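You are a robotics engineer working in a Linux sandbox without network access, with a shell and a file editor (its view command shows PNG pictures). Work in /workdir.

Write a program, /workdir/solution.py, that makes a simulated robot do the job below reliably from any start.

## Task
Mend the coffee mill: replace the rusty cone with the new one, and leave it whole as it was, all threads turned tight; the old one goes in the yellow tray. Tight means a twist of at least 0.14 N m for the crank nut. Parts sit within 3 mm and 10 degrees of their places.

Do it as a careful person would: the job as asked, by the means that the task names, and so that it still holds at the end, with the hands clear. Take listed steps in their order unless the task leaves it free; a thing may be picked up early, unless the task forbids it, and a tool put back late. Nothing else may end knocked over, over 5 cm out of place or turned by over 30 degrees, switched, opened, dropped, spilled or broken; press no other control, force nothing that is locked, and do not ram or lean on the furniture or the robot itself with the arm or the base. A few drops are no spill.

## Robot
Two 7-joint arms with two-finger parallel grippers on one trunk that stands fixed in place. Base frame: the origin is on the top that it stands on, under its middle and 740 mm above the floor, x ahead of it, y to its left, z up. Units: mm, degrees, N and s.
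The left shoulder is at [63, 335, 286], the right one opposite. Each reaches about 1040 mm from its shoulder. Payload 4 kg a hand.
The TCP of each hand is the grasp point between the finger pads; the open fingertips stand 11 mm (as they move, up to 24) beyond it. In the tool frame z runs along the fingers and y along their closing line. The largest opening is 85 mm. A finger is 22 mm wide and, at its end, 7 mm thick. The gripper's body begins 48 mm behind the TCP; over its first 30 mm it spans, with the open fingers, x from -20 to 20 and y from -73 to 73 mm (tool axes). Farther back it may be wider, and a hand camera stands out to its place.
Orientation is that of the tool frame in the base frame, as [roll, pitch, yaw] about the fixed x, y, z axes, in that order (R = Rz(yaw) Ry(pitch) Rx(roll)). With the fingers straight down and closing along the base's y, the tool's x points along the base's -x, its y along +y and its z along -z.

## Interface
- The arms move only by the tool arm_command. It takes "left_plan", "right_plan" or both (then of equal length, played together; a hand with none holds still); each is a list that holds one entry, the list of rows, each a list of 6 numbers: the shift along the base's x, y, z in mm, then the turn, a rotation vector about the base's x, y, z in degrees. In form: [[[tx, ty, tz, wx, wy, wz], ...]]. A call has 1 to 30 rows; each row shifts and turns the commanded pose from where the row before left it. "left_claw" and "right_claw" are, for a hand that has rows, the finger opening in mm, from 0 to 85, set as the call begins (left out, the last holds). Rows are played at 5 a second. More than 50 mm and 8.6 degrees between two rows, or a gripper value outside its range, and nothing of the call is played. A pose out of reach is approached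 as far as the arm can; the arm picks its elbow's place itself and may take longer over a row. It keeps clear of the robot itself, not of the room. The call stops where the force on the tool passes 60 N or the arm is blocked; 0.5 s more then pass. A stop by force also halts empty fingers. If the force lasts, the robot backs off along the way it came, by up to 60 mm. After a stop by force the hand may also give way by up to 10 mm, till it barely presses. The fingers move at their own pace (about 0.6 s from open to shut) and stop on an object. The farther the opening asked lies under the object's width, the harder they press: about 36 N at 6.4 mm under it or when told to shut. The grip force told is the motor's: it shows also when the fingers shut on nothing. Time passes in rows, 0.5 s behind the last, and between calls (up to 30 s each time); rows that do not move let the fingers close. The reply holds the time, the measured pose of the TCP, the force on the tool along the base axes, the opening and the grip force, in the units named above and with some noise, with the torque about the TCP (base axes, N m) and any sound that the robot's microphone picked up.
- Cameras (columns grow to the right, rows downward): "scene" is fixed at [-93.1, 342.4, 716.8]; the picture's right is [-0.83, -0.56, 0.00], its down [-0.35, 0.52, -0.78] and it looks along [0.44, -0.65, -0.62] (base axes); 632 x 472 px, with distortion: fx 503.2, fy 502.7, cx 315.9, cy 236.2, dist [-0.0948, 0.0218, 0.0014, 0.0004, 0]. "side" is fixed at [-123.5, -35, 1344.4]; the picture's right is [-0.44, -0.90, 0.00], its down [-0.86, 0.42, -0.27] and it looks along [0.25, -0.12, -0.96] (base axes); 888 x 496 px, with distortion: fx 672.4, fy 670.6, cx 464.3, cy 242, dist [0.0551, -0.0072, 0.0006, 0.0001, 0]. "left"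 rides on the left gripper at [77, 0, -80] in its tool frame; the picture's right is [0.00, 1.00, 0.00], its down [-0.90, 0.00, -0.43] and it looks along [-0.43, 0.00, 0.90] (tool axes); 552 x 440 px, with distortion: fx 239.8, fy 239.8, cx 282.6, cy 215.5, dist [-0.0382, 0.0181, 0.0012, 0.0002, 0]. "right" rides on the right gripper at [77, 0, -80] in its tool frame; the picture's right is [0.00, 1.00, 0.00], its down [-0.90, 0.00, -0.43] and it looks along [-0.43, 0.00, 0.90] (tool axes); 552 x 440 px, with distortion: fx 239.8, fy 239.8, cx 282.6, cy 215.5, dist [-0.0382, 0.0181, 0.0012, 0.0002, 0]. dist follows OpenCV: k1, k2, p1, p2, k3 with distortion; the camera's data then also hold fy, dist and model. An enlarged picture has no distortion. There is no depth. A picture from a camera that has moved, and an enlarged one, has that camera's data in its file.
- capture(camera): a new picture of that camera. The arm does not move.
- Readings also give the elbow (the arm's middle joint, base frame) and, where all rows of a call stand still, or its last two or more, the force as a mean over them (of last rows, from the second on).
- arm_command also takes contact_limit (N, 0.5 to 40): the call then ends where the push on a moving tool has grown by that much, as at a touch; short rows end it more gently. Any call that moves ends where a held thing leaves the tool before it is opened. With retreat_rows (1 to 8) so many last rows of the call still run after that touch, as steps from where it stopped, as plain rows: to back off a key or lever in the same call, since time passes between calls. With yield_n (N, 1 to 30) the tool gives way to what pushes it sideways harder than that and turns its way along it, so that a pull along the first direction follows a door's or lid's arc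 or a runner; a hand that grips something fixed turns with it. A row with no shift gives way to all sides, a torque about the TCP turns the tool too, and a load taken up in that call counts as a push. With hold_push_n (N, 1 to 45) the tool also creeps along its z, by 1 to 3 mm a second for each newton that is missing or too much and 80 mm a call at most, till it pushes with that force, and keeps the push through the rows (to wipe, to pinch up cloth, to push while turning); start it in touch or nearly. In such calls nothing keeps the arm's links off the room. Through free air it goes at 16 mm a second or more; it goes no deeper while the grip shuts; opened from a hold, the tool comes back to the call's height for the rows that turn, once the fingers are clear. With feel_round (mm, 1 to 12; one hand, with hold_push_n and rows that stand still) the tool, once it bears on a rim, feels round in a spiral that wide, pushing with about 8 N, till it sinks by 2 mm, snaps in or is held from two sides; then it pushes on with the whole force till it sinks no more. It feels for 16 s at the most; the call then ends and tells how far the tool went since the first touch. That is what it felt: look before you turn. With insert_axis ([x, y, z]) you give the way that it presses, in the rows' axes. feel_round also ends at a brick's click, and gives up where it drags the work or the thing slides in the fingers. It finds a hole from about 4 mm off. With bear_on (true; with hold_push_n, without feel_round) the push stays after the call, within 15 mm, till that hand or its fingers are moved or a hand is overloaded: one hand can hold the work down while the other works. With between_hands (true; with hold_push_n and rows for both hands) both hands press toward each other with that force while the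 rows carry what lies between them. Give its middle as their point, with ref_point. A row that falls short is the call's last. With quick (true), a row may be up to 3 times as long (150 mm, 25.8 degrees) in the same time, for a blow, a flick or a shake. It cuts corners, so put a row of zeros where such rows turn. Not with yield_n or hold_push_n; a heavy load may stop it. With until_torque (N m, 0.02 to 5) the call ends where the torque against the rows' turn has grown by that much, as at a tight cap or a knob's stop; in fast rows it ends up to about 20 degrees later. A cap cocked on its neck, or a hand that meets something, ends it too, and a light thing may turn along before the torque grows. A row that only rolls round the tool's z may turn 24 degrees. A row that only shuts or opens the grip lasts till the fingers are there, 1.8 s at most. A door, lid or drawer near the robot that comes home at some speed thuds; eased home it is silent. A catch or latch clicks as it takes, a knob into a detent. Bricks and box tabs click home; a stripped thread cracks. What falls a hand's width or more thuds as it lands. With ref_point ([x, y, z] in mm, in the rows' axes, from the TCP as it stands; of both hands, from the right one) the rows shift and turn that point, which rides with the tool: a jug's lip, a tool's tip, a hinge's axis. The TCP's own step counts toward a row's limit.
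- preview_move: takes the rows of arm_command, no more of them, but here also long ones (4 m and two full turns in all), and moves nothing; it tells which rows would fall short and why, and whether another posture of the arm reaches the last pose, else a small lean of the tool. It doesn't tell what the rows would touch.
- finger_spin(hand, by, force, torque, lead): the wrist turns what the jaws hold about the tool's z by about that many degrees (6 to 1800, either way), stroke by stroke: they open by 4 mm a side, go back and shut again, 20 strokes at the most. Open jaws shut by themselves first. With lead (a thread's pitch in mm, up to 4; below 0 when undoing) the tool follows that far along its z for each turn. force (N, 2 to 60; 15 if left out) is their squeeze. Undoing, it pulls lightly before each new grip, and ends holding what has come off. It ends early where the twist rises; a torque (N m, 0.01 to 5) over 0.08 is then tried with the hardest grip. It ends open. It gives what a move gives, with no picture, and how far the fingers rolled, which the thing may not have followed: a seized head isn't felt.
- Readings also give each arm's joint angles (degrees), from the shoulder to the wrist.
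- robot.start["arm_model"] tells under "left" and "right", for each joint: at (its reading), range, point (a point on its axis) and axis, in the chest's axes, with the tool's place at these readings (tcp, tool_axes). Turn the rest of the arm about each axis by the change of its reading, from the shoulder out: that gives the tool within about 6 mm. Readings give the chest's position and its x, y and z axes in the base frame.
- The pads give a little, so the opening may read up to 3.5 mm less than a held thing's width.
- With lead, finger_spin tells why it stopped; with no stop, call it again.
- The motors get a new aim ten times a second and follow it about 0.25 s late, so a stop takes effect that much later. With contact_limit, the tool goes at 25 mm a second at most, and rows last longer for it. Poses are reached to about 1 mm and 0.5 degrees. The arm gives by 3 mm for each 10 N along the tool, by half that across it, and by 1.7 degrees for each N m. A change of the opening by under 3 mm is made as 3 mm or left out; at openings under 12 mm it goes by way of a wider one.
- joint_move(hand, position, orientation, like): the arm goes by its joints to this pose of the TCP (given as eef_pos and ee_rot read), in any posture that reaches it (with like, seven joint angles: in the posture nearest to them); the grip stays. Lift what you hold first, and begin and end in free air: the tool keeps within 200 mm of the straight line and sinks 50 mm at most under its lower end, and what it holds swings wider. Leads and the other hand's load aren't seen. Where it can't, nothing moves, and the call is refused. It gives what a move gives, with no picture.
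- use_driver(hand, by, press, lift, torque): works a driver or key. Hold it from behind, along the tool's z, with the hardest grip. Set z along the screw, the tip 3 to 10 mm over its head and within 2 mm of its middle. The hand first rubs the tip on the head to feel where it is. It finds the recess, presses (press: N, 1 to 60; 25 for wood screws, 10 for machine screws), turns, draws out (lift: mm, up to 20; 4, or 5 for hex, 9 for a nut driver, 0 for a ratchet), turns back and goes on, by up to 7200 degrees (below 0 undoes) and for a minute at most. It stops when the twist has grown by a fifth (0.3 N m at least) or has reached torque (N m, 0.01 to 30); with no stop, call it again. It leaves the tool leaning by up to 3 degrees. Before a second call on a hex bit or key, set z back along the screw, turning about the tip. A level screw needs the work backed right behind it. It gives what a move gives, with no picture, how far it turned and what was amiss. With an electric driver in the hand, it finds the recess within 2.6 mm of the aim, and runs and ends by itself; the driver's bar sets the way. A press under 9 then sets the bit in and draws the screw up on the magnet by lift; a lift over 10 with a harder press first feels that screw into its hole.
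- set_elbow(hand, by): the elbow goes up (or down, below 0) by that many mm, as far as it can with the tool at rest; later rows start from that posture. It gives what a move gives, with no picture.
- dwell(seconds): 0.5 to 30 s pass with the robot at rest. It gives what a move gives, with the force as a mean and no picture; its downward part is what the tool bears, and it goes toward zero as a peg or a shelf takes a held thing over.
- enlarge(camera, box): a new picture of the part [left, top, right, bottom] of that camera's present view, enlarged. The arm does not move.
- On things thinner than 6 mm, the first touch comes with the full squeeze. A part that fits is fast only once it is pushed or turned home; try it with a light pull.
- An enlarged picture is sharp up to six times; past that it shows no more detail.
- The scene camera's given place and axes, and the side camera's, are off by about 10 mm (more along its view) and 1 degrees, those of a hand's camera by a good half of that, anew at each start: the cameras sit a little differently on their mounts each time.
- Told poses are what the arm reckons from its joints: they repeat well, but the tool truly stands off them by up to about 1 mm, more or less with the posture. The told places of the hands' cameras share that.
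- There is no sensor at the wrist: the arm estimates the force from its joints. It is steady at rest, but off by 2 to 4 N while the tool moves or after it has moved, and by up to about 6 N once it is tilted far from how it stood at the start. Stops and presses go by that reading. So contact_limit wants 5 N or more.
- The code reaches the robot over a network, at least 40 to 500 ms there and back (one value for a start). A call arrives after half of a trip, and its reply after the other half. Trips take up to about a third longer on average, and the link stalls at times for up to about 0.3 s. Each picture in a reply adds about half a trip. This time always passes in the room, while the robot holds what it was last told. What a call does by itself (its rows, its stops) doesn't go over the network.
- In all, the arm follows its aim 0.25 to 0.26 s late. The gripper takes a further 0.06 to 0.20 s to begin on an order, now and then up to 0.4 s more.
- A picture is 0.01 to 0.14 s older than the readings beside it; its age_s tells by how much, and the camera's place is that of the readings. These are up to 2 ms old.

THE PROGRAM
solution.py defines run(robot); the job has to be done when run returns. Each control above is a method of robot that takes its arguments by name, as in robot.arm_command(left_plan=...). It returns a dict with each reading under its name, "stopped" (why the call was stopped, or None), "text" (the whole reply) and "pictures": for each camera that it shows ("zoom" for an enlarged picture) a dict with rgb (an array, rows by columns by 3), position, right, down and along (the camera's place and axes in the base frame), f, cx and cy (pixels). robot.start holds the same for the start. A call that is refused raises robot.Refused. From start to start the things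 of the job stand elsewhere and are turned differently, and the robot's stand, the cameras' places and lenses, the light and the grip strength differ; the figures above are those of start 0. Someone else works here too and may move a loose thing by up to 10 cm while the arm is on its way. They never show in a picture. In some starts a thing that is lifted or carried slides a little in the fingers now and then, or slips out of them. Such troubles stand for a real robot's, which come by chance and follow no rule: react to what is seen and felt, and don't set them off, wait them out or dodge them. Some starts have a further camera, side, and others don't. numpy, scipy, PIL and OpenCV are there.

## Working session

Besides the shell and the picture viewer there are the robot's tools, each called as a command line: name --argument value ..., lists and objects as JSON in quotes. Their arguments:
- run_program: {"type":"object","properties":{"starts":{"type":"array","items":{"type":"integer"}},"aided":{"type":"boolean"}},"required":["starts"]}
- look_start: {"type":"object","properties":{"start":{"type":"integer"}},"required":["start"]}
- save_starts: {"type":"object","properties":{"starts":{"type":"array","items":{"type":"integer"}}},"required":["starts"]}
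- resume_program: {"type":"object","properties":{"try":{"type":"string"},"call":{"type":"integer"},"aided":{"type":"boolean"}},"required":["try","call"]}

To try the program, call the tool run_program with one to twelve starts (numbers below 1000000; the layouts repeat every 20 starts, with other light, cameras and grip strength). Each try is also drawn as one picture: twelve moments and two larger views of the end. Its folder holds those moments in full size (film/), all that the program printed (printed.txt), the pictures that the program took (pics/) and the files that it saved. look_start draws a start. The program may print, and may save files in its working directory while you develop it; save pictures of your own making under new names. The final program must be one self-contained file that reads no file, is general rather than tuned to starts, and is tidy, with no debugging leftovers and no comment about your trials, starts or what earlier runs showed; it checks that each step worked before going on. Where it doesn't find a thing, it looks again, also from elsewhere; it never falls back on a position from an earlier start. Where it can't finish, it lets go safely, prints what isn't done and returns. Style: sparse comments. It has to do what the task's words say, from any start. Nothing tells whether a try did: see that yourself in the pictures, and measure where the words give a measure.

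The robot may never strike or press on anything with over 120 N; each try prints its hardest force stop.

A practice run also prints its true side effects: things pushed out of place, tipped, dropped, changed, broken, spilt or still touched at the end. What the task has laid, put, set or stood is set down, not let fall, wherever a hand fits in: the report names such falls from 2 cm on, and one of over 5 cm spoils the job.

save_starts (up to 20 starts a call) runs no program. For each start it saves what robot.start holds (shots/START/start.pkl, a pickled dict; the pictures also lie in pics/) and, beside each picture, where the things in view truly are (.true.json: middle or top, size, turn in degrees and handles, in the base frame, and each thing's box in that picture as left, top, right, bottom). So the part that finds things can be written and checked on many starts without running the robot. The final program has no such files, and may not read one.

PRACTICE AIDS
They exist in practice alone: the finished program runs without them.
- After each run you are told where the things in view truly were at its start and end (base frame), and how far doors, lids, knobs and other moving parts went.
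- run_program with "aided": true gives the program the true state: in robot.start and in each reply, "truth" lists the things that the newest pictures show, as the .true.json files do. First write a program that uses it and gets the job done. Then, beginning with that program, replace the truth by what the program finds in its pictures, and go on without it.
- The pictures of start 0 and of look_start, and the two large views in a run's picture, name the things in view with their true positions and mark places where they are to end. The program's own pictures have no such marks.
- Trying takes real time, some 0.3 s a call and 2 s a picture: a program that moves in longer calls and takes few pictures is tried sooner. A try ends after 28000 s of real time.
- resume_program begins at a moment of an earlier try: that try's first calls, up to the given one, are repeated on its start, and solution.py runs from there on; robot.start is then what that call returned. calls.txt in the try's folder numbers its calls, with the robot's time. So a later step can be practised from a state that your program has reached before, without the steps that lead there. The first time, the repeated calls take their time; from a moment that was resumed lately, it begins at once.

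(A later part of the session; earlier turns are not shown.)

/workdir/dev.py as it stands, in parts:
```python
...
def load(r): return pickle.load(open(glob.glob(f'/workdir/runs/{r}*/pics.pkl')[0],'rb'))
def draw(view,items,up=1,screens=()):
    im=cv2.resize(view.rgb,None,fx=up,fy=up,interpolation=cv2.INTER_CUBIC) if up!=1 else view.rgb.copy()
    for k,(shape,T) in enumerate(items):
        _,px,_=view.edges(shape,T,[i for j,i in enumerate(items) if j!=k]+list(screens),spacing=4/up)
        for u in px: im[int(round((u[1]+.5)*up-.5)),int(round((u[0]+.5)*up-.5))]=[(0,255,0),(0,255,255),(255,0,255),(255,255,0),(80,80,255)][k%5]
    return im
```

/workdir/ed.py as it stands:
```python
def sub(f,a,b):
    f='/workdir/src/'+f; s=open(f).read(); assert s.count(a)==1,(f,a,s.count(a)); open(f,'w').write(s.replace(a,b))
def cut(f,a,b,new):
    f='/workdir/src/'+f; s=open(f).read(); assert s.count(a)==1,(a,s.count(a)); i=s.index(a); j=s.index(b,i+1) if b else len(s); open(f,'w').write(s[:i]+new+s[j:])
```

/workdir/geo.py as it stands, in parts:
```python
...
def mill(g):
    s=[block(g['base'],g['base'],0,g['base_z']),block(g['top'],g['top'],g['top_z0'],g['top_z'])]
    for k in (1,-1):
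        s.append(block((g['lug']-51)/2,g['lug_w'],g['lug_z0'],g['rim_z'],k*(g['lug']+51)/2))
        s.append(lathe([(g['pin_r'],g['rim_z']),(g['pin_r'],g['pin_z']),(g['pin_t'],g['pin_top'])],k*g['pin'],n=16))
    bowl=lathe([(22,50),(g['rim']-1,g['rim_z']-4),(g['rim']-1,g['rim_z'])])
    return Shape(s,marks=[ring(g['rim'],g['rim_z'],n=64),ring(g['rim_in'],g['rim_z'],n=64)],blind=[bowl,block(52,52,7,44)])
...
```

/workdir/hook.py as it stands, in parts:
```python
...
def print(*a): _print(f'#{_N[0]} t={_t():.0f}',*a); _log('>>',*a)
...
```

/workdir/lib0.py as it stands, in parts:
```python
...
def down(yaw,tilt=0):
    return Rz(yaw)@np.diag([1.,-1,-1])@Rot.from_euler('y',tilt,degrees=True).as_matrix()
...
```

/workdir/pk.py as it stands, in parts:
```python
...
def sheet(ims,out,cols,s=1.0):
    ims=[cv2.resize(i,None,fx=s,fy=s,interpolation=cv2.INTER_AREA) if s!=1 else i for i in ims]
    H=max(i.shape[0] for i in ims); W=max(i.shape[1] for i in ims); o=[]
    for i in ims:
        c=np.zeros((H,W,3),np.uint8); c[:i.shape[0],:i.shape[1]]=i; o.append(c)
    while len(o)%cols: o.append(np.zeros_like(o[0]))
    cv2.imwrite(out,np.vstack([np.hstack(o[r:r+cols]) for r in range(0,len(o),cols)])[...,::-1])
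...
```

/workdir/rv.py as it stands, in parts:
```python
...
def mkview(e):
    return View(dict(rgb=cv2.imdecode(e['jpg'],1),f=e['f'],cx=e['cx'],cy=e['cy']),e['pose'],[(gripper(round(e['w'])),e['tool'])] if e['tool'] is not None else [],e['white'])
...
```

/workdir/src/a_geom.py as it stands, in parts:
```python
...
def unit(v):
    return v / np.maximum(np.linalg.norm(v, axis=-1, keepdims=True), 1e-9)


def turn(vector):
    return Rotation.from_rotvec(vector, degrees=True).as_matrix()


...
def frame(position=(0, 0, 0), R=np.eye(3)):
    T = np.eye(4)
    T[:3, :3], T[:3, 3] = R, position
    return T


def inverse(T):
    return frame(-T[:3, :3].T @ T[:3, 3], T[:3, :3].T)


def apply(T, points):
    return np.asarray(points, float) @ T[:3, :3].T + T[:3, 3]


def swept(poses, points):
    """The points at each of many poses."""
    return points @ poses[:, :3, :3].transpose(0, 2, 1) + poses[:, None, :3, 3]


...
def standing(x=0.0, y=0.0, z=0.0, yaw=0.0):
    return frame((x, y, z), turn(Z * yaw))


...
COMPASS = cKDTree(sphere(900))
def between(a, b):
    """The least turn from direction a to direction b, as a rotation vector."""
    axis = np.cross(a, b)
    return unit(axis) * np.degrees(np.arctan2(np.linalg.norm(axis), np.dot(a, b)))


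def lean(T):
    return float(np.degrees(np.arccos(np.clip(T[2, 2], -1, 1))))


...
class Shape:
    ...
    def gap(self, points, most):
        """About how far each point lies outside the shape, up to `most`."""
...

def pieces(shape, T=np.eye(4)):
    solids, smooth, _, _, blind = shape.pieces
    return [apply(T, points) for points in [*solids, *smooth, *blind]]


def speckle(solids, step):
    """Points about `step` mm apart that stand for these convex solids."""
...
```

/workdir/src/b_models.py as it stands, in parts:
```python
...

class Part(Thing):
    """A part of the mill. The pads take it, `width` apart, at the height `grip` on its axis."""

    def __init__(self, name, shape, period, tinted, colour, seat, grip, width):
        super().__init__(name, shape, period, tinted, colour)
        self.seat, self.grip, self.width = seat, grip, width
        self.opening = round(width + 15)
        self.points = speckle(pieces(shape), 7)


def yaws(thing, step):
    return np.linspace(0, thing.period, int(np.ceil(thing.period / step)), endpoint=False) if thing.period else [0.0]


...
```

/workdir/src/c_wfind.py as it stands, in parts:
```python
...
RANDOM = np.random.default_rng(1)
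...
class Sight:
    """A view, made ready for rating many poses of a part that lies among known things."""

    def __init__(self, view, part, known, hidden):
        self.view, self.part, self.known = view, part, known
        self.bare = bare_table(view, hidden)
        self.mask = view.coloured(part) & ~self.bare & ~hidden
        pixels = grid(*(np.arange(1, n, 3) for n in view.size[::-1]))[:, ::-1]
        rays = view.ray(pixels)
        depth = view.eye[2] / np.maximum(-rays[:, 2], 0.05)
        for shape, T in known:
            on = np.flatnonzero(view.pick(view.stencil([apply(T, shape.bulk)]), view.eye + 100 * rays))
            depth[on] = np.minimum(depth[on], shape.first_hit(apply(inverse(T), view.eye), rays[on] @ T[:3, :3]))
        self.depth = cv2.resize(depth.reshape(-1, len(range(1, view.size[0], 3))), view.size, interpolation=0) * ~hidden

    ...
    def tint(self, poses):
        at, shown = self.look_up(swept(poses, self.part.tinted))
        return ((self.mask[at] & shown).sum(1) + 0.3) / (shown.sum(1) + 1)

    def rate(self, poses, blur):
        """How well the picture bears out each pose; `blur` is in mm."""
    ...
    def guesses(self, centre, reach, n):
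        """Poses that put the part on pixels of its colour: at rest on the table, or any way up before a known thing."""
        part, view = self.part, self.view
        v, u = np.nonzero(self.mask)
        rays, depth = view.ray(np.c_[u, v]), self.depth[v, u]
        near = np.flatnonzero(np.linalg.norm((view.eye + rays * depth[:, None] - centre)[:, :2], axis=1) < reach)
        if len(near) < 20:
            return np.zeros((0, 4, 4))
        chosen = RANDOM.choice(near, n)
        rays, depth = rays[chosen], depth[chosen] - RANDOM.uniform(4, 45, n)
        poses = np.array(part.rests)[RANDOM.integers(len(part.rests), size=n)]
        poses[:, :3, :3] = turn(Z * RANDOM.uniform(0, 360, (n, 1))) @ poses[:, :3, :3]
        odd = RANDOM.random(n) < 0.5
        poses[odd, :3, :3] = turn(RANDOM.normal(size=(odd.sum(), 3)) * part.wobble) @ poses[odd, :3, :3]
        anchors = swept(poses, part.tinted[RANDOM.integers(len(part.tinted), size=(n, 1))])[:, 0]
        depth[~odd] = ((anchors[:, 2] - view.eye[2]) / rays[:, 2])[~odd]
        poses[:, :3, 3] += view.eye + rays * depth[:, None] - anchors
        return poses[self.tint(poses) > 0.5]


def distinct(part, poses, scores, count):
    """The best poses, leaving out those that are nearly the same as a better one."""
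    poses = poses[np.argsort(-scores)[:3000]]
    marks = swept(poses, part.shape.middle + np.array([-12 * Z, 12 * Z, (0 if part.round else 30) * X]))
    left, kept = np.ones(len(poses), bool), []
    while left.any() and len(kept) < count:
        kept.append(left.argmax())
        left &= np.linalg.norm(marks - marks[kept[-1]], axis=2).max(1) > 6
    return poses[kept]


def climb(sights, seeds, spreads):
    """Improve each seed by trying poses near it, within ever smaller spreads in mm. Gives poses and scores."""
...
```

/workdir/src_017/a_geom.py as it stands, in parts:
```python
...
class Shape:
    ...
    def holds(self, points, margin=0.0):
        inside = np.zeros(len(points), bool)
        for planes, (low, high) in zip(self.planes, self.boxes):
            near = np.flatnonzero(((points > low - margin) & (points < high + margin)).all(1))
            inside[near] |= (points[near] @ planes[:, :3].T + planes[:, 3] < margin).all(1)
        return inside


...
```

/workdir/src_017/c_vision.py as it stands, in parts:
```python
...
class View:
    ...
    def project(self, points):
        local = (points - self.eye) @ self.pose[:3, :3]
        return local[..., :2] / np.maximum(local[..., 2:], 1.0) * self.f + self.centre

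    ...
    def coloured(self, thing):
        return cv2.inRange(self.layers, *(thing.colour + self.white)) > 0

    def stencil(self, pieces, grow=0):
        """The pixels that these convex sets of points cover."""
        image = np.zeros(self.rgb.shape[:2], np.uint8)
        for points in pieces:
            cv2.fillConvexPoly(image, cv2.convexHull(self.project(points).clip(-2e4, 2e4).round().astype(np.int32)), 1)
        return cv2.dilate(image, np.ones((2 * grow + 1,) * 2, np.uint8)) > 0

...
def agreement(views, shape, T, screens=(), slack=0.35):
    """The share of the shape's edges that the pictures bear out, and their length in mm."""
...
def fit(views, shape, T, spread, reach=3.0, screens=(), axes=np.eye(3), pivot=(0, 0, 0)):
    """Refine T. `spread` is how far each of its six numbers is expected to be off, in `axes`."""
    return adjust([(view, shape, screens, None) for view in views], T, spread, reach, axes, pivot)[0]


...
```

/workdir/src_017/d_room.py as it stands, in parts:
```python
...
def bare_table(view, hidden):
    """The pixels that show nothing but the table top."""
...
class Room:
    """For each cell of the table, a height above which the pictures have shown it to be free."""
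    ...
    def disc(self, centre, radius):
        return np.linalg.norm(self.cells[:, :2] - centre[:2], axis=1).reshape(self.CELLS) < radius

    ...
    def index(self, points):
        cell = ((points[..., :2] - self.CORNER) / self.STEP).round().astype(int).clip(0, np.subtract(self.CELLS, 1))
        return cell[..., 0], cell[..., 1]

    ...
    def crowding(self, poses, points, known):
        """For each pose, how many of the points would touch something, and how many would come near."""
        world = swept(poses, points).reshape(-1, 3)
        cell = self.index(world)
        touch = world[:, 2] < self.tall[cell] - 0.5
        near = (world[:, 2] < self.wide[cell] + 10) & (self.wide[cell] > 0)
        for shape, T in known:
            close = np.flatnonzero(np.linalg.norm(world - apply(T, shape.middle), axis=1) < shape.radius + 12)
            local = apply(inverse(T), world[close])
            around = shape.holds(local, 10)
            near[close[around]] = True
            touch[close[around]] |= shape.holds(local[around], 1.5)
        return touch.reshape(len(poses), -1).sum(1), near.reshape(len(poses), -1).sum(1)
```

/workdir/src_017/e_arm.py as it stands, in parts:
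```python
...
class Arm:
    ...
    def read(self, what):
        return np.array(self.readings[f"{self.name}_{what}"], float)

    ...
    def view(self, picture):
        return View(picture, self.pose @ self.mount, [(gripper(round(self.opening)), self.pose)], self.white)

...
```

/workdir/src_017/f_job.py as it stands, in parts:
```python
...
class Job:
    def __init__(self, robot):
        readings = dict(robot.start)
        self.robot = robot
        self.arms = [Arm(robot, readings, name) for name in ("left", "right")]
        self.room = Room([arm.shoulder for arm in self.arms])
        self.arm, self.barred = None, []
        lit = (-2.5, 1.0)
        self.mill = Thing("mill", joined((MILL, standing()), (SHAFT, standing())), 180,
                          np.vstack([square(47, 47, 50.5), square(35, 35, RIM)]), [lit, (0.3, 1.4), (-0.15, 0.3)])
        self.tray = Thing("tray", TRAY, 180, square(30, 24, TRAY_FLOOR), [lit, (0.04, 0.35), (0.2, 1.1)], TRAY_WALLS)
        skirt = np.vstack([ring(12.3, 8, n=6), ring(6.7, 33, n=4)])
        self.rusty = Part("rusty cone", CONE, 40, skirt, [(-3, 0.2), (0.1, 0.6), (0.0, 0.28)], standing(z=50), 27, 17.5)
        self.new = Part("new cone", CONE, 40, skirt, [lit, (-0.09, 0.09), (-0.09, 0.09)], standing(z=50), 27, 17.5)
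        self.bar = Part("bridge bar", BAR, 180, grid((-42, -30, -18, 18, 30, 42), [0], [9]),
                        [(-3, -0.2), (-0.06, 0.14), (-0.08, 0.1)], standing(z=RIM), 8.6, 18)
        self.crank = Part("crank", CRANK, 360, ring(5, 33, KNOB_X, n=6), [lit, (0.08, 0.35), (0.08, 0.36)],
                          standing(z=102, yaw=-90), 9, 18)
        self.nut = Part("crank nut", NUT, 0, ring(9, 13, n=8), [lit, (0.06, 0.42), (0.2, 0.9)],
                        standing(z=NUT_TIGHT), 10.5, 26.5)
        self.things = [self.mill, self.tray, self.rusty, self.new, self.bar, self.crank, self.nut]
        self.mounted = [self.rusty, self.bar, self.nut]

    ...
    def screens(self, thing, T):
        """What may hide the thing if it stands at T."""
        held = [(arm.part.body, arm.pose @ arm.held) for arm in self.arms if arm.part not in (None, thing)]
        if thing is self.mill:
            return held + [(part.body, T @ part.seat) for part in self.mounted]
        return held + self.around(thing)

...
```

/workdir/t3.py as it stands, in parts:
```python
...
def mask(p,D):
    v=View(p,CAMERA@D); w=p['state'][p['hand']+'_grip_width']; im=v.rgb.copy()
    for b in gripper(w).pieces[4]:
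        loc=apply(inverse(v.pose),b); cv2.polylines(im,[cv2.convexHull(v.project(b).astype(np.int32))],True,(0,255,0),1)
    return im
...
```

```bash
cd /workdir; python - <<'E'
from ed import *
sub('d_room.py','''            local = apply(inverse(T), world[close])
            around = shape.holds(local, 10)
            near[close[around]] = True
            touch[close[around]] |= shape.holds(local[around], 1.5)
''','''            gap = shape.gap(apply(inverse(T), world[close]), 10)
            near[close] |= gap < 10
            touch[close] |= gap < 1.5
''')
cut('b_models.py','class Part(Thing):','def yaws(','''def toppling(hull, weight):
    """For each direction of the compass that may point down, the one that does once the thing has come to rest."""
    downs = np.vstack([COMPASS.data, np.unique(ConvexHull(hull).equations[:, :3].round(6), axis=0)])
    height = ((hull - weight) @ downs.T).max(0)
    lowest = np.array([near[height[near].argmin()] for near in cKDTree(downs).query_ball_point(downs, 0.14)])
    for _ in range(6):
        lowest = lowest[lowest]
    return downs[lowest[:COMPASS.n]]


class Part(Thing):
    """A part of the mill. The pads take it, `width` apart, at the height `grip` on its axis."""

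    def __init__(self, name, shape, period, tinted, colour, seat, grip, width, weight):
        super().__init__(name, shape, period, tinted, colour)
        self.seat, self.grip, self.width = seat, grip, width
        self.opening = round(width + 15)
        self.points = speckle(pieces(shape), 7)
        self.hull, self.weight = shape.bulk[ConvexHull(shape.bulk).vertices], np.array(weight, float)
        self.ends = toppling(self.hull, self.weight)
        self.rest = self.lying(self.ends[-1])
        self.rests = [self.lying(down) for down in self.ends[::9]] + [self.rest] * 30
        self.wobble = 110 if self.round else 25

    def lying(self, down):
        """The pose on the table in which that direction of the part points down."""
        R = turn(between(down, -Z)) if down[2] < 0.999 else turn(180 * X)
        return frame(-Z * (self.hull @ R[2]).min(), R)


''')
sub('f_job.py',"standing(z=50), 27, 17.5)\n        self.new","standing(z=50), 27, 17.5, (0, 0, 11.5))\n        self.new")
sub('f_job.py',"standing(z=50), 27, 17.5)\n        self.bar","standing(z=50), 27, 17.5, (0, 0, 11.5))\n        self.bar")
sub('f_job.py',"8.6, 18)","8.6, 18, (0, 0, 5.4))")
sub('f_job.py',"yaw=-90), 9, 18)","yaw=-90), 9, 18, (45, 0, 13))")
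sub('f_job.py',"10.5, 26.5)","10.5, 26.5, (0, 0, 10.8))")
E
cat > v2.py <<'E'
from rv import *
class RB: start=pickle.load(open(glob.glob('shots/*/start.pkl')[0],'rb'))
J=Job(RB); P={t.name:t for t in J.things}
D=pickle.load(open('drops_all.pkl','rb'))
def known(d,e):
    return [(P[n].body,T) for n,T in e['world'].items() if T is not None and n!=d['part']]
def sight(d,k):
    e=d['views'][k]; v=mkview(e)
    return Sight(v,P[d['part']],known(d,e),v.stencil(pieces(*v.screens[0]),grow=round(v.f/80)))
def err(d,T):
    p=P[d['part']]; t=d['truth']; return np.linalg.norm(apply(T,p.shape.middle)-t['centre']), lean(T)-t['tilt']
if __name__=='__main__':
  if len(sys.argv)==1:
    for p in J.things[3:]:
        l=np.round([lean(T) for T in p.rests[:100]]); print(p.name,dict(zip(*[a.tolist() for a in np.unique(l,return_counts=True)])),round(lean(p.rest),1),p.rest[2,3].round(2))
  else:
   for i in (range(len(D)) if sys.argv[1]=='all' else map(int,sys.argv[1:])):
    d=D[i]; p=P[d['part']]; out=[]
    for k in range(0,len(d['views']),2):
        t0=time.time(); s=sight(d,k); g=s.guesses(d['fell'][:3,3],220,150000)
        if not len(g): out.append('none'); continue
        b=1.5 if p.round else 2.5
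        seeds=distinct(p,g,s.rate(g,b),40)
        S,sc=climb([s],seeds,(4,4,3,3,2,2,1.5,1.5))
        S=distinct(p,S,sc,40); sc=s.rate(S,0.75)
        ray=unit(np.array(d['truth']['centre'])-s.view.eye)
        off=np.array([np.linalg.norm(np.cross(apply(T,p.shape.middle)-s.view.eye,ray)) for T in S])
        ok=np.flatnonzero(off<7); r=ok[0] if len(ok) else -1
        out.append(f"n{len(g)//1000}k r{r} {sc[r]:.2f}/{sc[off>15].max(initial=0):.2f} e{err(d,S[r])[0]:.0f},{err(d,S[r])[1]:.0f} {time.time()-t0:.0f}s")
    print(i,p.name,d['truth']['tilt'],' | '.join(out),flush=True)
E
python v2.py; python v2.py all
```

```text
new cone {0.0: 22, 54.0: 1, 61.0: 1, 63.0: 1, 105.0: 65, 106.0: 6, 180.0: 4} 0.0 -0.0
bridge bar {0.0: 5, 17.0: 5, 23.0: 6, 28.0: 2, 37.0: 6, 41.0: 5, 51.0: 3, 53.0: 1, 64.0: 2, 74.0: 2, 90.0: 26, 104.0: 9, 152.0: 3, 180.0: 25} 0.0 -0.0
crank {3.0: 7, 19.0: 5, 22.0: 3, 29.0: 2, 36.0: 5, 47.0: 1, 48.0: 4, 56.0: 3, 62.0: 3, 77.0: 25, 82.0: 1, 109.0: 12, 125.0: 3, 132.0: 4, 139.0: 7, 160.0: 15} 3.0 0.47
crank nut {0.0: 7, 38.0: 4, 39.0: 17, 90.0: 41, 161.0: 30, 180.0: 1} 0.0 -0.0
0 crank nut 180 n62k r0 0.84/0.00 e1,-3 2s | n46k r0 0.84/0.00 e1,-3 1s | n62k r0 0.84/0.00 e3,-2 1s
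1 crank 77 n64k r0 0.63/0.49 e2,-2 2s | n68k r0 0.63/0.56 e2,-6 2s | n82k r0 0.62/0.49 e7,2 2s
2 bridge bar 90 n56k r0 0.71/0.63 e1,-0 2s | n72k r0 0.69/0.66 e2,10 2s | n52k r0 0.76/0.66 e2,-3 1s
3 new cone 106 n95k r-1 0.33/0.65 e180,56 3s | n85k r-1 0.19/0.61 e181,39 2s
4 crank nut 122 n35k r0 0.47/0.40 e2,0 1s | n27k r3 0.34/0.37 e23,-82 1s | n34k r0 0.45/0.35 e6,-71 1s
5 crank 77 n84k r0 0.69/0.60 e4,13 2s | n82k r0 0.47/0.39 e3,4 2s | n90k r0 0.62/0.47 e6,2 2s
6 bridge bar 15 n36k r15 0.50/0.66 e14,139 1s | n37k r0 0.63/0.58 e10,155 1s | n50k r2 0.60/0.68 e12,-0 1s
7 crank nut 128 n65k r24 0.42/0.55 e13,-102 2s | n91k r0 0.55/0.53 e8,0 2s | n51k r-1 0.31/0.61 e156,2 1s
8 crank nut 180 n124k r0 0.82/0.50 e4,-3 2s | n101k r0 0.82/0.00 e3,-1 2s | n123k r0 0.75/0.00 e1,-4 2s
9 crank 9 n71k r0 0.67/0.49 e1,0 2s | n81k r0 0.61/0.36 e1,1 2s | n78k r0 0.59/0.31 e2,-4 2s
10 bridge bar 90 n25k r0 0.74/0.65 e8,-9 1s | n36k r0 0.71/0.66 e24,22 1s | n46k r0 0.76/0.67 e2,1 1s
11 rusty cone 64 n24k r3 0.50/0.59 e4,-2 1s | n20k r5 0.42/0.61 e5,-5 1s | n21k r2 0.56/0.67 e6,1 1s
12 crank nut 0 n103k r0 0.70/0.64 e1,1 2s | n85k r0 0.72/0.59 e0,2 2s | n114k r0 0.83/0.59 e2,1 2s
13 crank nut 90 n104k r4 0.61/0.65 e3,2 2s | n87k r30 0.34/0.58 e4,-53 2s | n110k r-1 0.43/0.65 e186,0 2s
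14 crank 6 n67k r10 0.31/0.36 e112,4 2s | n83k r-1 0.03/0.44 e120,79 2s | n80k r-1 0.11/0.31 e189,133 2s
15 crank nut 5 n117k r0 0.73/0.00 e9,3 2s | n102k r0 0.65/0.54 e7,-2 2s | n116k r0 0.67/0.58 e16,25 2s
16 crank 77 n64k r0 0.63/0.56 e2,3 2s | n92k r0 0.60/0.39 e2,-3 2s | n50k r0 0.53/0.35 e1,4 1s
17 bridge bar 180 n40k r0 0.80/0.63 e1,-4 1s | n50k r0 0.76/0.67 e2,-2 1s | n32k r0 0.71/0.67 e4,-18 1s
18 rusty cone 0 n16k r8 0.43/0.64 e4,14 1s | n11k r3 0.39/0.49 e62,144 1s | n19k r2 0.62/0.63 e2,1 1s
19 crank nut 123 n42k r-1 0.37/0.63 e202,-81 1s | n57k r2 0.48/0.59 e7,-2 1s | n27k r7 0.39/0.44 e9,-56 1s
20 crank 77 n59k r0 0.57/0.46 e1,2 2s | n47k r0 0.63/0.62 e2,-4 1s | n29k r6 0.34/0.47 e8,-24 1s
21 crank nut 180 n126k r0 0.78/0.00 e3,-5 2s | n111k r0 0.71/0.54 e4,-3 2s | n120k r0 0.74/0.00 e4,-4 2s
22 crank 82 n52k r0 0.56/0.50 e6,1 1s | n51k r7 0.48/0.59 e8,-0 1s | n38k r0 0.55/0.38 e1,-2 1s
23 new cone 0 n53k r4 0.46/0.50 e6,133 2s | n74k r0 0.57/0.56 e3,2 2s | n62k r1 0.52/0.55 e11,1 2s
24 new cone 37 n57k r6 0.50/0.62 e6,1 2s | n59k r-1 0.21/0.50 e192,7 2s | n60k r34 0.22/0.49 e10,63 2s
25 crank nut 113 n88k r35 0.35/0.62 e13,-79 2s | n122k r0 0.57/0.57 e18,-90 2s | n99k r-1 0.33/0.60 e207,-74 2s
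26 crank 163 n45k r0 0.62/0.49 e4,2 1s | n43k r0 0.62/0.47 e1,1 1s | n47k r0 0.68/0.62 e1,-1 1s
27 bridge bar 180 n59k r0 0.83/0.66 e2,-9 2s | n36k r0 0.80/0.62 e2,-3 1s | n52k r0 0.79/0.56 e1,-1 2s
28 rusty cone 0 n10k r13 0.38/0.61 e8,124 1s | n18k r0 0.62/0.60 e1,2 1s | n12k r13 0.45/0.68 e7,1 1s
29 rusty cone 0 n10k r8 0.43/0.65 e3,1 1s | n18k r0 0.67/0.64 e5,1 1s | n12k r9 0.43/0.68 e35,148 1s
30 crank 77 n88k r0 0.55/0.48 e2,-0 2s | n93k r0 0.59/0.41 e17,7 2s | n72k r0 0.59/0.49 e5,-2 2s
31 rusty cone 0 n23k r1 0.60/0.62 e2,1 1s | n24k r1 0.58/0.64 e4,1 1s | n37k r1 0.63/0.63 e7,2 1s
32 rusty cone 38 n33k r0 0.64/0.62 e5,0 1s | n28k r0 0.63/0.60 e5,-2 1s | n37k r7 0.55/0.61 e2,1 1s
33 crank nut 13 n23k r1 0.42/0.44 e14,25 1s | n47k r0 0.65/0.00 e1,-0 1s | n38k r0 0.48/0.36 e3,5 1s
34 crank 77 n78k r0 0.64/0.63 e2,18 2s | n65k r0 0.62/0.47 e1,-3 2s | n55k r1 0.54/0.54 e10,-3 1s
35 bridge bar 0 n34k r5 0.60/0.66 e14,177 1s | n31k r4 0.65/0.69 e11,8 1s | n45k r12 0.54/0.68 e18,176 1s
```

```bash
cd /workdir; python - <<'E'
from ed import *
sub('b_models.py','''    downs = np.vstack([COMPASS.data, np.unique(ConvexHull(hull).equations[:, :3].round(6), axis=0)])
''','''    solid, share = ConvexHull(hull), np.linspace(0, 1, 30)[:, None, None, None]
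    faces = solid.equations[:, :3]
    edges = unit(faces[:, None] * (1 - share) + faces[solid.neighbors] * share).reshape(-1, 3)
    downs = np.vstack([COMPASS.data, edges[np.unique((edges * 40).round(), axis=0, return_index=True)[1]]])
''')
E
python v2.py
cat > v3.py <<'E'
from v2 import *
ims=[]
for a in sys.argv[1:]:
    i,k=map(int,a.split(',')); d=D[i]; p=P[d['part']]
    s=sight(d,k); g=s.guesses(d['fell'][:3,3],220,150000)
    S,sc=climb([s],distinct(p,g,s.rate(g,1.5 if p.round else 2.5),40),(4,4,3,3,2,2,1.5,1.5)); S=distinct(p,S,sc,4)
    im=s.view.rgb.copy(); im[s.mask&~ndimage.binary_erosion(s.mask)]=(0,0,255); s.view.rgb=im
    im=draw(s.view,[(p.shape,T) for T in S])
    c=s.view.project(np.array(d['truth']['centre'])).round().astype(int); cv2.circle(im,tuple(c.tolist()),4,(255,255,255),-1)
    x,y=np.clip(c-[330,260],0,s.view.size-[660,520]); ims.append(lab(cv2.resize(im[y:y+520,x:x+660],(552,440),interpolation=cv2.INTER_AREA),a))
sheet(ims,'view/a.png',3,1.0)
E
python v3.py 3,0 7,4 11,0 14,0 24,2 35,0
```

```text
new cone {0.0: 22, 105.0: 74, 180.0: 4} 0.0 -0.0
bridge bar {0.0: 33, 90.0: 44, 180.0: 23} 0.0 -0.0
crank {3.0: 20, 77.0: 60, 82.0: 1, 160.0: 19} 3.0 0.47
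crank nut {0.0: 8, 38.0: 4, 39.0: 16, 90.0: 40, 161.0: 31, 180.0: 1} 0.0 -0.0
```

View /workdir/view/a.png

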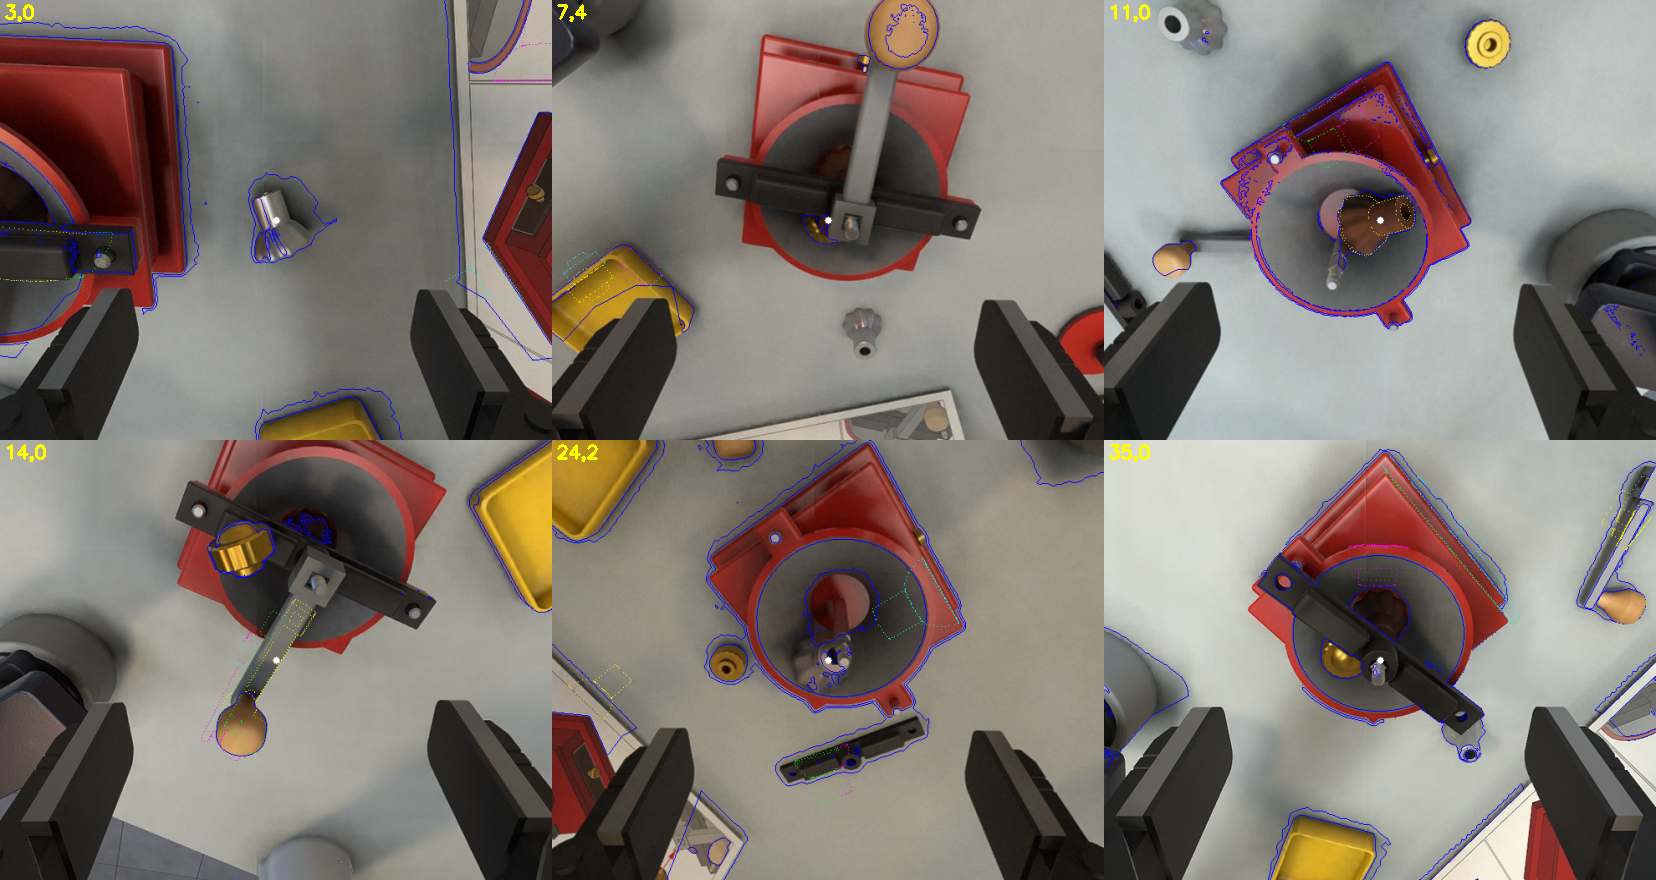

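```bash
cd /workdir; python - <<'E'
from ed import *
cut('c_wfind.py','def distinct(part','ZZZ' and None,'''class Hunt:
    """The sights of one part that lies somewhere in the room."""

    def __init__(self, part, room, known):
        self.part, self.room, self.known, self.sights = part, room, known, []

    def rate(self, poses, blur):
        """How well the sights bear out each pose, and less where the part cannot lie."""
        points = swept(poses, self.part.points[::len(self.part.points) // 24])
        sunk = (clearance(points, self.known, 0) < -2).mean(1)
        taken = (points[..., 2] < self.room.height[self.room.index(points)] - 15).mean(1)
        return np.mean([sight.rate(poses, blur) for sight in self.sights], 0) * np.exp(-5 * sunk) * (1 - 0.4 * taken)

    def distinct(self, poses, scores, count):
        """The best poses, leaving out those that are nearly the same as a better one."""
        poses = poses[np.argsort(-scores)[:3000]]
        marks = swept(poses, self.part.shape.middle + np.array([-12 * Z, 12 * Z, (0 if self.part.round else 30) * X]))
        left, kept = np.ones(len(poses), bool), []
        while left.any() and len(kept) < count:
            kept.append(left.argmax())
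            left &= np.linalg.norm(marks - marks[kept[-1]], axis=2).max(1) > 6
        return poses[kept]

    def climb(self, seeds, spreads, n=60):
        """Improve each seed by trying poses near it, within ever smaller spreads in mm."""
        middle, extent = self.part.tinted.mean(0), np.ptp(self.part.hull, axis=0)
        for spread in spreads:
            poses = np.repeat(seeds, n, 0)
            size = spread * RANDOM.uniform(0.2, 1, (len(poses), 1)) * (np.arange(len(poses)) % n > 0)[:, None]
            steps = RANDOM.normal(size=(3, len(poses), 3)) * size
            anchors = swept(poses, middle[None])[:, 0]
            anchors += 0.6 * steps[0] + 1.5 * steps[1][:, :1] * unit(anchors - self.sights[-1].view.eye)
            poses[:, :3, :3] = poses[:, :3, :3] @ turn(steps[2] * 200 / np.sqrt(extent @ extent - extent ** 2))
            poses[:, :3, 3] = anchors - poses[:, :3, :3] @ middle
            poses[:, 2, 3] -= swept(poses, self.part.hull)[..., 2].min(1).clip(max=0)
            scores = self.rate(poses, max(0.5 * spread, 0.5)).reshape(-1, n)
            seeds = poses.reshape(-1, n, 4, 4)[np.arange(len(seeds)), scores.argmax(1)]
        return self.distinct(seeds, scores.max(1), len(seeds))

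    def best(self, guesses):
        """The likeliest poses that can be found from these guesses."""
        seeds = self.distinct(guesses, self.rate(guesses, 1.5 if self.part.round else 2.5), 50)
        return self.climb(self.climb(seeds, (4, 4, 3, 3, 2))[:12], (2, 2, 1.5, 1.5, 1))
''')
sub('c_wfind.py',"self.view, self.part, self.known = view, part, known\n        self.bare = bare_table(view, hidden)\n        self.mask = view.coloured(part) & ~self.bare & ~hidden",
 "self.view, self.part = view, part\n        self.mask = view.coloured(part) & ~bare_table(view, hidden) & ~hidden")
sub('a_geom.py','def pieces(shape','''def clearance(points, known, most):
    """How far each point lies outside all the known (shape, pose) pairs, up to `most`."""
    flat = points.reshape(-1, 3)
    gap = np.full(len(flat), float(most))
    for shape, T in known:
        away = flat - apply(T, shape.middle)
        close = np.flatnonzero(np.einsum("ij,ij->i", away, away) < (shape.radius + most) ** 2)
        gap[close] = np.minimum(gap[close], shape.gap(apply(inverse(T), flat[close]), most))
    return gap.reshape(points.shape[:-1])


def pieces(shape''')
E
cat > v4.py <<'E'
from v2 import *
def hunt(d):
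    room=Room([a.shoulder for a in J.arms]); room.height=d['height'].copy()
    c=np.array(d['truth']['centre']); room.height[room.disc(c,P[d['part']].shape.radius+6)&(room.height==45)]=0
    return Hunt(P[d['part']],room,known(d,d['views'][0]))
def shaft(d):
    p=P[d['part']]; return np.array([d['views'][0]['world']['mill']@standing(z=z,yaw=a) for z in np.arange(50,126,3) for a in yaws(p,5)])
if __name__=='__main__':
  res={}
  for i in (range(len(D)) if sys.argv[1]=='all' else map(int,sys.argv[1:])):
    d=D[i]; p=P[d['part']]; out=[]; H=hunt(d); S=np.zeros((0,4,4))
    for k in range(0,len(d['views']),2):
        t0=time.time(); s=sight(d,k); H.sights.append(s); g=np.vstack([s.guesses(d['fell'][:3,3],220,100000),S,shaft(d)])
        S=H.best(g); sc=H.rate(S,0.75)
        off=np.array([err(d,T)[0] for T in S])
        out.append(f"{sc[0]:.2f}/{sc[off>20].max(initial=0):.2f} e{err(d,S[0])[0]:.0f},{err(d,S[0])[1]:.0f}")
    res[i]=S
    print(i,p.name,d['truth']['tilt'],' | '.join(out),f'{time.time()-t0:.0f}s',flush=True)
  pickle.dump(res,open('hunt_res.pkl','wb'))
E
python v4.py all
```

```text
0 crank nut 180 0.83/0.61 e5,-7 | 0.82/0.00 e1,-4 | 0.81/0.00 e1,0 3s
1 crank 77 0.61/0.55 e7,7 | 0.62/0.40 e1,-1 | 0.58/0.06 e1,-4 4s
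2 bridge bar 90 0.66/0.67 e5,-17 | 0.61/0.43 e1,-1 | 0.67/0.50 e0,1 3s
3 new cone 106 0.64/0.64 e124,-47 | 0.41/0.30 e1,-3 4s
4 crank nut 122 0.47/0.39 e4,-3 | 0.37/0.21 e4,1 | 0.37/0.00 e3,-10 3s
5 crank 77 0.68/0.68 e22,10 | 0.57/0.47 e1,1 | 0.51/0.40 e1,2 4s
6 bridge bar 15 0.68/0.68 e102,77 | 0.57/0.42 e0,2 | 0.59/0.00 e2,2 3s
7 crank nut 128 0.58/0.58 e141,5 | 0.44/0.38 e1,-0 | 0.39/0.33 e1,-0 3s
8 crank nut 180 0.80/0.61 e2,-3 | 0.65/0.00 e1,-2 | 0.60/0.00 e1,-2 5s
9 crank 9 0.66/0.49 e1,1 | 0.61/0.25 e1,1 | 0.57/0.00 e1,1 4s
10 bridge bar 90 0.72/0.58 e11,9 | 0.61/0.48 e2,2 | 0.58/0.39 e2,-2 3s
11 rusty cone 64 0.60/0.44 e1,-0 | 0.50/0.31 e2,-1 | 0.50/0.00 e2,1 2s
12 crank nut 0 0.75/0.59 e2,2 | 0.70/0.55 e1,1 | 0.72/0.38 e1,4 5s
13 crank nut 90 0.59/0.63 e193,-33 | 0.49/0.48 e3,5 | 0.49/0.37 e2,3 5s
14 crank 6 0.60/0.36 e6,4 | 0.62/0.26 e1,-1 | 0.63/0.22 e1,-1 4s
15 crank nut 5 0.72/0.63 e5,-2 | 0.68/0.00 e1,1 | 0.61/0.31 e1,1 5s
16 crank 77 0.64/0.54 e0,2 | 0.57/0.36 e1,5 | 0.52/0.29 e0,1 3s
17 bridge bar 180 0.78/0.60 e1,-5 | 0.68/0.47 e1,-1 | 0.67/0.38 e0,-1 2s
18 rusty cone 0 0.56/0.56 e53,88 | 0.30/0.30 e53,89 | 0.41/0.00 e2,2 2s
19 crank nut 123 0.63/0.63 e229,-82 | 0.40/0.40 e227,-81 | 0.27/0.27 e227,-81 2s
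20 crank 77 0.59/0.47 e1,1 | 0.59/0.00 e2,-2 | 0.46/0.25 e1,-1 3s
21 crank nut 180 0.81/0.63 e2,-1 | 0.65/0.00 e1,-2 | 0.64/0.00 e1,-3 5s
22 crank 82 0.49/0.49 e53,34 | 0.52/0.32 e1,-0 | 0.53/0.25 e1,-0 3s
23 new cone 0 0.62/0.57 e2,2 | 0.57/0.41 e2,2 | 0.55/0.29 e2,1 4s
24 new cone 37 0.57/0.57 e203,27 | 0.38/0.38 e121,18 | 0.42/0.28 e1,1 4s
25 crank nut 113 0.61/0.61 e119,14 | 0.53/0.53 e177,-17 | 0.37/0.37 e148,-66 4s
26 crank 163 0.64/0.49 e1,-0 | 0.61/0.28 e1,-0 | 0.64/0.26 e1,-1 3s
27 bridge bar 180 0.80/0.58 e1,-3 | 0.81/0.55 e2,-8 | 0.74/0.49 e2,-2 3s
28 rusty cone 0 0.46/0.49 e9,3 | 0.49/0.26 e1,1 | 0.45/0.00 e2,1 2s
29 rusty cone 0 0.63/0.63 e52,92 | 0.50/0.34 e1,3 | 0.45/0.27 e1,3 2s
30 crank 77 0.59/0.50 e1,-1 | 0.46/0.35 e1,-0 | 0.48/0.36 e1,-0 4s
31 rusty cone 0 0.62/0.40 e11,2 | 0.56/0.00 e1,2 | 0.57/0.00 e1,1 3s
32 rusty cone 38 0.65/0.55 e4,-0 | 0.63/0.34 e3,-1 | 0.57/0.35 e2,-1 3s
33 crank nut 13 0.41/0.41 e159,103 | 0.48/0.00 e1,-3 | 0.46/0.00 e1,-0 3s
34 crank 77 0.63/0.59 e2,20 | 0.56/0.35 e0,7 | 0.58/0.27 e1,-3 3s
35 bridge bar 0 0.69/0.64 e1,2 | 0.65/0.56 e1,4 | 0.68/0.42 e1,4 3s
```

```bash
cd /workdir; python - <<'E'
from ed import *
sub('c_wfind.py','''        self.mask = view.coloured(part) & ~bare_table(view, hidden) & ~hidden
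''','''        self.mask = (view.coloured(part) & ~bare_table(view, hidden) & ~hidden) * np.where(explained, 0.4, 1)
''')
sub('c_wfind.py','def __init__(self, view, part, known, hidden):','def __init__(self, view, part, known, hidden, explained):')
sub('c_wfind.py','(self.mask[at] & shown).sum(1)','(self.mask[at] * shown).sum(1)')
sub('c_wfind.py','chosen = RANDOM.choice(near, n)','weight = self.mask[v, u][near] ** 2\n        chosen = RANDOM.choice(near, n, p=weight / weight.sum())')
sub('c_wfind.py','self.tint(poses) > 0.5]','self.tint(poses) > 0.35]')
s=open('v2.py').read()
s=s.replace("grow=round(v.f/80)))\n","grow=round(v.f/80)),np.any([v.stencil(pieces(P[n].shape,T),3)&v.coloured(P[n]) for n,T in e['world'].items() if T is not None and n not in (d['part'],'mill')],0))\n")
open('v2.py','w').write(s)
E
cat > v5.py <<'E'
from v4 import *
def free(views,p,T,kn): return fit(views,p.shape,T,(2,2,2,5,5,5),1.5,kn,pivot=p.shape.middle)
res={}
for i in (range(len(D)) if sys.argv[1]=='all' else map(int,sys.argv[1:])):
    d=D[i]; p=P[d['part']]; out=[]; H=hunt(d); S=np.zeros((0,4,4))
    for k in range(0,len(d['views']),2):
        s=sight(d,k); H.sights.append(s); g=np.vstack([s.guesses(d['fell'][:3,3],220,100000),S,shaft(d)])
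        S=H.best(g)
        if k==0: continue
        views=[s.view for s in H.sights]; sc=H.rate(S[:5],0.75)
        F=[free(views,p,T,H.known) for T in S[:5]]; A=[agreement(views,p.shape,T,H.known) for T in F]
        q=np.array([a for a,_ in A]); off=np.array([err(d,T)[0] for T in F]); b=np.argmax(q+sc)
        out.append(f"#{b} s{sc[b]:.2f} q{q[b]:.2f} L{A[b][1]/p.shape.radius:.1f} (false s{sc[off>10].max(initial=0):.2f} q{q[off>10].max(initial=0):.2f}) e{err(d,F[b])[0]:.1f},{err(d,F[b])[1]:.0f}")
    cl=[mkview(e) for e in d['views'][1::2]]; C=free(cl,p,F[b],H.known); res[i]=C
    print(i,p.name[-5:],d['truth']['tilt'],' | '.join(out),f"close q{agreement(cl,p.shape,C,H.known)[0]:.2f} d{np.linalg.norm(apply(C,p.shape.middle)-apply(F[b],p.shape.middle)):.1f},{lean(inverse(C)@F[b]):.1f}",flush=True)
if sys.argv[1]=='all': pickle.dump(res,open('hunt_res.pkl','wb'))
E
python v5.py all
```

```text
0 k nut 180 #0 s0.78 q0.68 L10.2 (false s0.00 q0.00) e0.7,-2 | #0 s0.77 q0.63 L10.2 (false s0.00 q0.00) e0.6,-1 close q0.68 d0.1,2.2
1 crank 77 #0 s0.62 q0.47 L9.8 (false s0.41 q0.30) e0.9,1 | #0 s0.59 q0.44 L9.8 (false s0.39 q0.26) e0.5,-1 close q0.44 d0.1,0.2
2 e bar 90 #0 s0.64 q0.59 L12.6 (false s0.58 q0.44) e0.5,0 | #0 s0.71 q0.59 L12.6 (false s0.53 q0.36) e0.3,0 close q0.59 d0.1,0.0
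3  cone 106 #0 s0.33 q0.33 L8.5 (false s0.33 q0.33) e126.9,-14 close q0.00 d0.0,0.0
4 k nut 122 #0 s0.35 q0.62 L4.6 (false s0.00 q0.00) e2.4,-3 | #0 s0.37 q0.54 L9.0 (false s0.00 q0.00) e1.2,-1 close q0.60 d0.4,0.8
5 crank 77 #1 s0.50 q0.46 L9.7 (false s0.44 q0.31) e0.8,0 | #0 s0.53 q0.38 L9.9 (false s0.41 q0.26) e1.3,-0 close q0.37 d0.6,0.2
6 e bar 15 #0 s0.59 q0.53 L12.8 (false s0.44 q0.42) e0.9,4 | #0 s0.59 q0.51 L13.9 (false s0.45 q0.40) e0.9,3 close q0.50 d0.1,0.4
7 k nut 128 #0 s0.48 q0.54 L9.3 (false s0.34 q0.44) e0.5,-2 | #0 s0.44 q0.53 L9.1 (false s0.00 q0.00) e0.4,-1 close q0.56 d0.2,0.6
8 k nut 180 #0 s0.65 q0.61 L10.2 (false s0.00 q0.00) e1.8,-2 | #0 s0.60 q0.59 L10.2 (false s0.00 q0.00) e1.7,-0 close q0.61 d0.4,1.4
9 crank 9 #0 s0.56 q0.49 L9.0 (false s0.23 q0.23) e1.1,1 | #0 s0.56 q0.48 L9.0 (false s0.32 q0.27) e0.9,1 close q0.50 d0.2,0.4
10 e bar 90 #0 s0.56 q0.52 L12.6 (false s0.49 q0.47) e1.8,-8 | #1 s0.52 q0.47 L12.6 (false s0.45 q0.41) e1.5,-0 close q0.49 d0.2,0.2
11  cone 64 #0 s0.47 q0.50 L9.4 (false s0.36 q0.49) e1.3,0 | #0 s0.49 q0.50 L9.4 (false s0.28 q0.32) e1.4,0 close q0.51 d0.2,0.1
12 k nut 0 #0 s0.77 q0.57 L12.2 (false s0.35 q0.33) e0.6,1 | #0 s0.78 q0.60 L12.2 (false s0.00 q0.00) e0.6,1 close q0.62 d0.1,1.1
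13 k nut 90 #0 s0.63 q0.49 L11.9 (false s0.00 q0.00) e2.9,0 | #0 s0.59 q0.48 L12.0 (false s0.00 q0.00) e2.3,1 close q0.62 d0.9,0.4
14 crank 6 #0 s0.65 q0.65 L7.8 (false s0.26 q0.23) e0.8,0 | #0 s0.65 q0.62 L7.8 (false s0.25 q0.22) e0.6,0 close q0.63 d0.1,0.0
15 k nut 5 #0 s0.67 q0.58 L11.4 (false s0.00 q0.00) e1.8,-3 | #0 s0.66 q0.60 L11.4 (false s0.00 q0.00) e1.6,-4 close q0.61 d0.6,4.7
16 crank 77 #0 s0.64 q0.44 L10.2 (false s0.43 q0.31) e1.1,4 | #0 s0.53 q0.42 L9.7 (false s0.31 q0.25) e1.2,1 close q0.39 d0.2,1.0
17 e bar 180 #0 s0.69 q0.61 L9.2 (false s0.55 q0.51) e1.2,-0 | #0 s0.68 q0.58 L9.2 (false s0.50 q0.47) e0.8,-0 close q0.56 d0.2,0.4
18  cone 0 #2 s0.33 q0.47 L5.0 (false s0.30 q0.37) e1.8,1 | #0 s0.44 q0.50 L5.4 (false s0.00 q0.00) e2.3,1 close q0.50 d0.2,0.1
19 k nut 123 #0 s0.29 q0.58 L4.5 (false s0.26 q0.34) e0.4,1 | #0 s0.26 q0.59 L4.3 (false s0.20 q0.34) e1.0,-2 close q0.62 d0.7,1.0
20 crank 77 #0 s0.59 q0.47 L9.9 (false s0.43 q0.37) e1.2,1 | #0 s0.45 q0.46 L9.7 (false s0.31 q0.32) e0.9,0 close q0.43 d0.4,0.6
21 k nut 180 #0 s0.65 q0.58 L10.2 (false s0.00 q0.00) e1.2,-0 | #0 s0.66 q0.60 L10.2 (false s0.00 q0.00) e1.3,-1 close q0.62 d0.5,2.8
22 crank 82 #0 s0.48 q0.39 L9.9 (false s0.29 q0.29) e1.3,-1 | #0 s0.52 q0.41 L9.9 (false s0.25 q0.20) e1.3,-1 close q0.38 d0.1,0.2
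23  cone 0 #0 s0.57 q0.57 L5.6 (false s0.33 q0.21) e1.2,1 | #0 s0.55 q0.57 L5.4 (false s0.27 q0.29) e1.3,1 close q0.57 d0.2,0.3
24  cone 37 #0 s0.42 q0.41 L9.3 (false s0.35 q0.27) e1.2,-0 | #0 s0.43 q0.42 L9.5 (false s0.27 q0.20) e0.8,1 close q0.50 d0.1,0.3
25 k nut 113 #0 s0.47 q0.55 L11.4 (false s0.00 q0.00) e0.7,0 | #0 s0.39 q0.58 L11.6 (false s0.00 q0.00) e0.8,-0 close q0.66 d0.4,0.4
26 crank 163 #0 s0.66 q0.65 L9.5 (false s0.29 q0.33) e0.3,0 | #0 s0.62 q0.63 L9.6 (false s0.22 q0.24) e0.7,0 close q0.61 d0.1,0.3
27 e bar 180 #1 s0.81 q0.66 L8.4 (false s0.60 q0.53) e1.1,-8 | #0 s0.79 q0.63 L9.3 (false s0.00 q0.00) e0.8,-1 close q0.63 d0.2,0.2
28  cone 0 #0 s0.52 q0.57 L5.8 (false s0.00 q0.00) e1.5,0 | #0 s0.48 q0.59 L5.1 (false s0.00 q0.00) e1.6,0 close q0.57 d0.4,0.5
29  cone 0 #0 s0.50 q0.59 L5.2 (false s0.30 q0.36) e1.5,1 | #0 s0.45 q0.60 L5.5 (false s0.22 q0.33) e1.2,1 close q0.58 d0.5,0.6
30 crank 77 #0 s0.45 q0.45 L10.1 (false s0.37 q0.35) e1.5,-1 | #0 s0.47 q0.44 L10.1 (false s0.37 q0.34) e1.4,-1 close q0.41 d0.1,0.1
31  cone 0 #0 s0.58 q0.54 L5.3 (false s0.30 q0.30) e1.6,1 | #0 s0.60 q0.57 L5.3 (false s0.26 q0.27) e1.5,1 close q0.53 d0.0,0.3
32  cone 38 #0 s0.65 q0.58 L9.6 (false s0.34 q0.43) e2.6,-1 | #0 s0.58 q0.54 L9.4 (false s0.38 q0.45) e1.1,-1 close q0.51 d0.5,0.1
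33 k nut 13 #0 s0.47 q0.59 L9.8 (false s0.32 q0.44) e1.3,-0 | #0 s0.44 q0.59 L10.0 (false s0.00 q0.00) e1.1,2 close q0.61 d0.3,1.7
34 crank 77 #0 s0.58 q0.51 L9.4 (false s0.45 q0.30) e0.1,0 | #0 s0.58 q0.46 L9.9 (false s0.37 q0.25) e0.1,-1 close q0.48 d0.1,0.4
35 e bar 0 #0 s0.67 q0.59 L13.4 (false s0.60 q0.50) e1.3,1 | #2 s0.69 q0.59 L8.8 (false s0.69 q0.59) e12.4,179 close q0.60 d0.0,0.1
```

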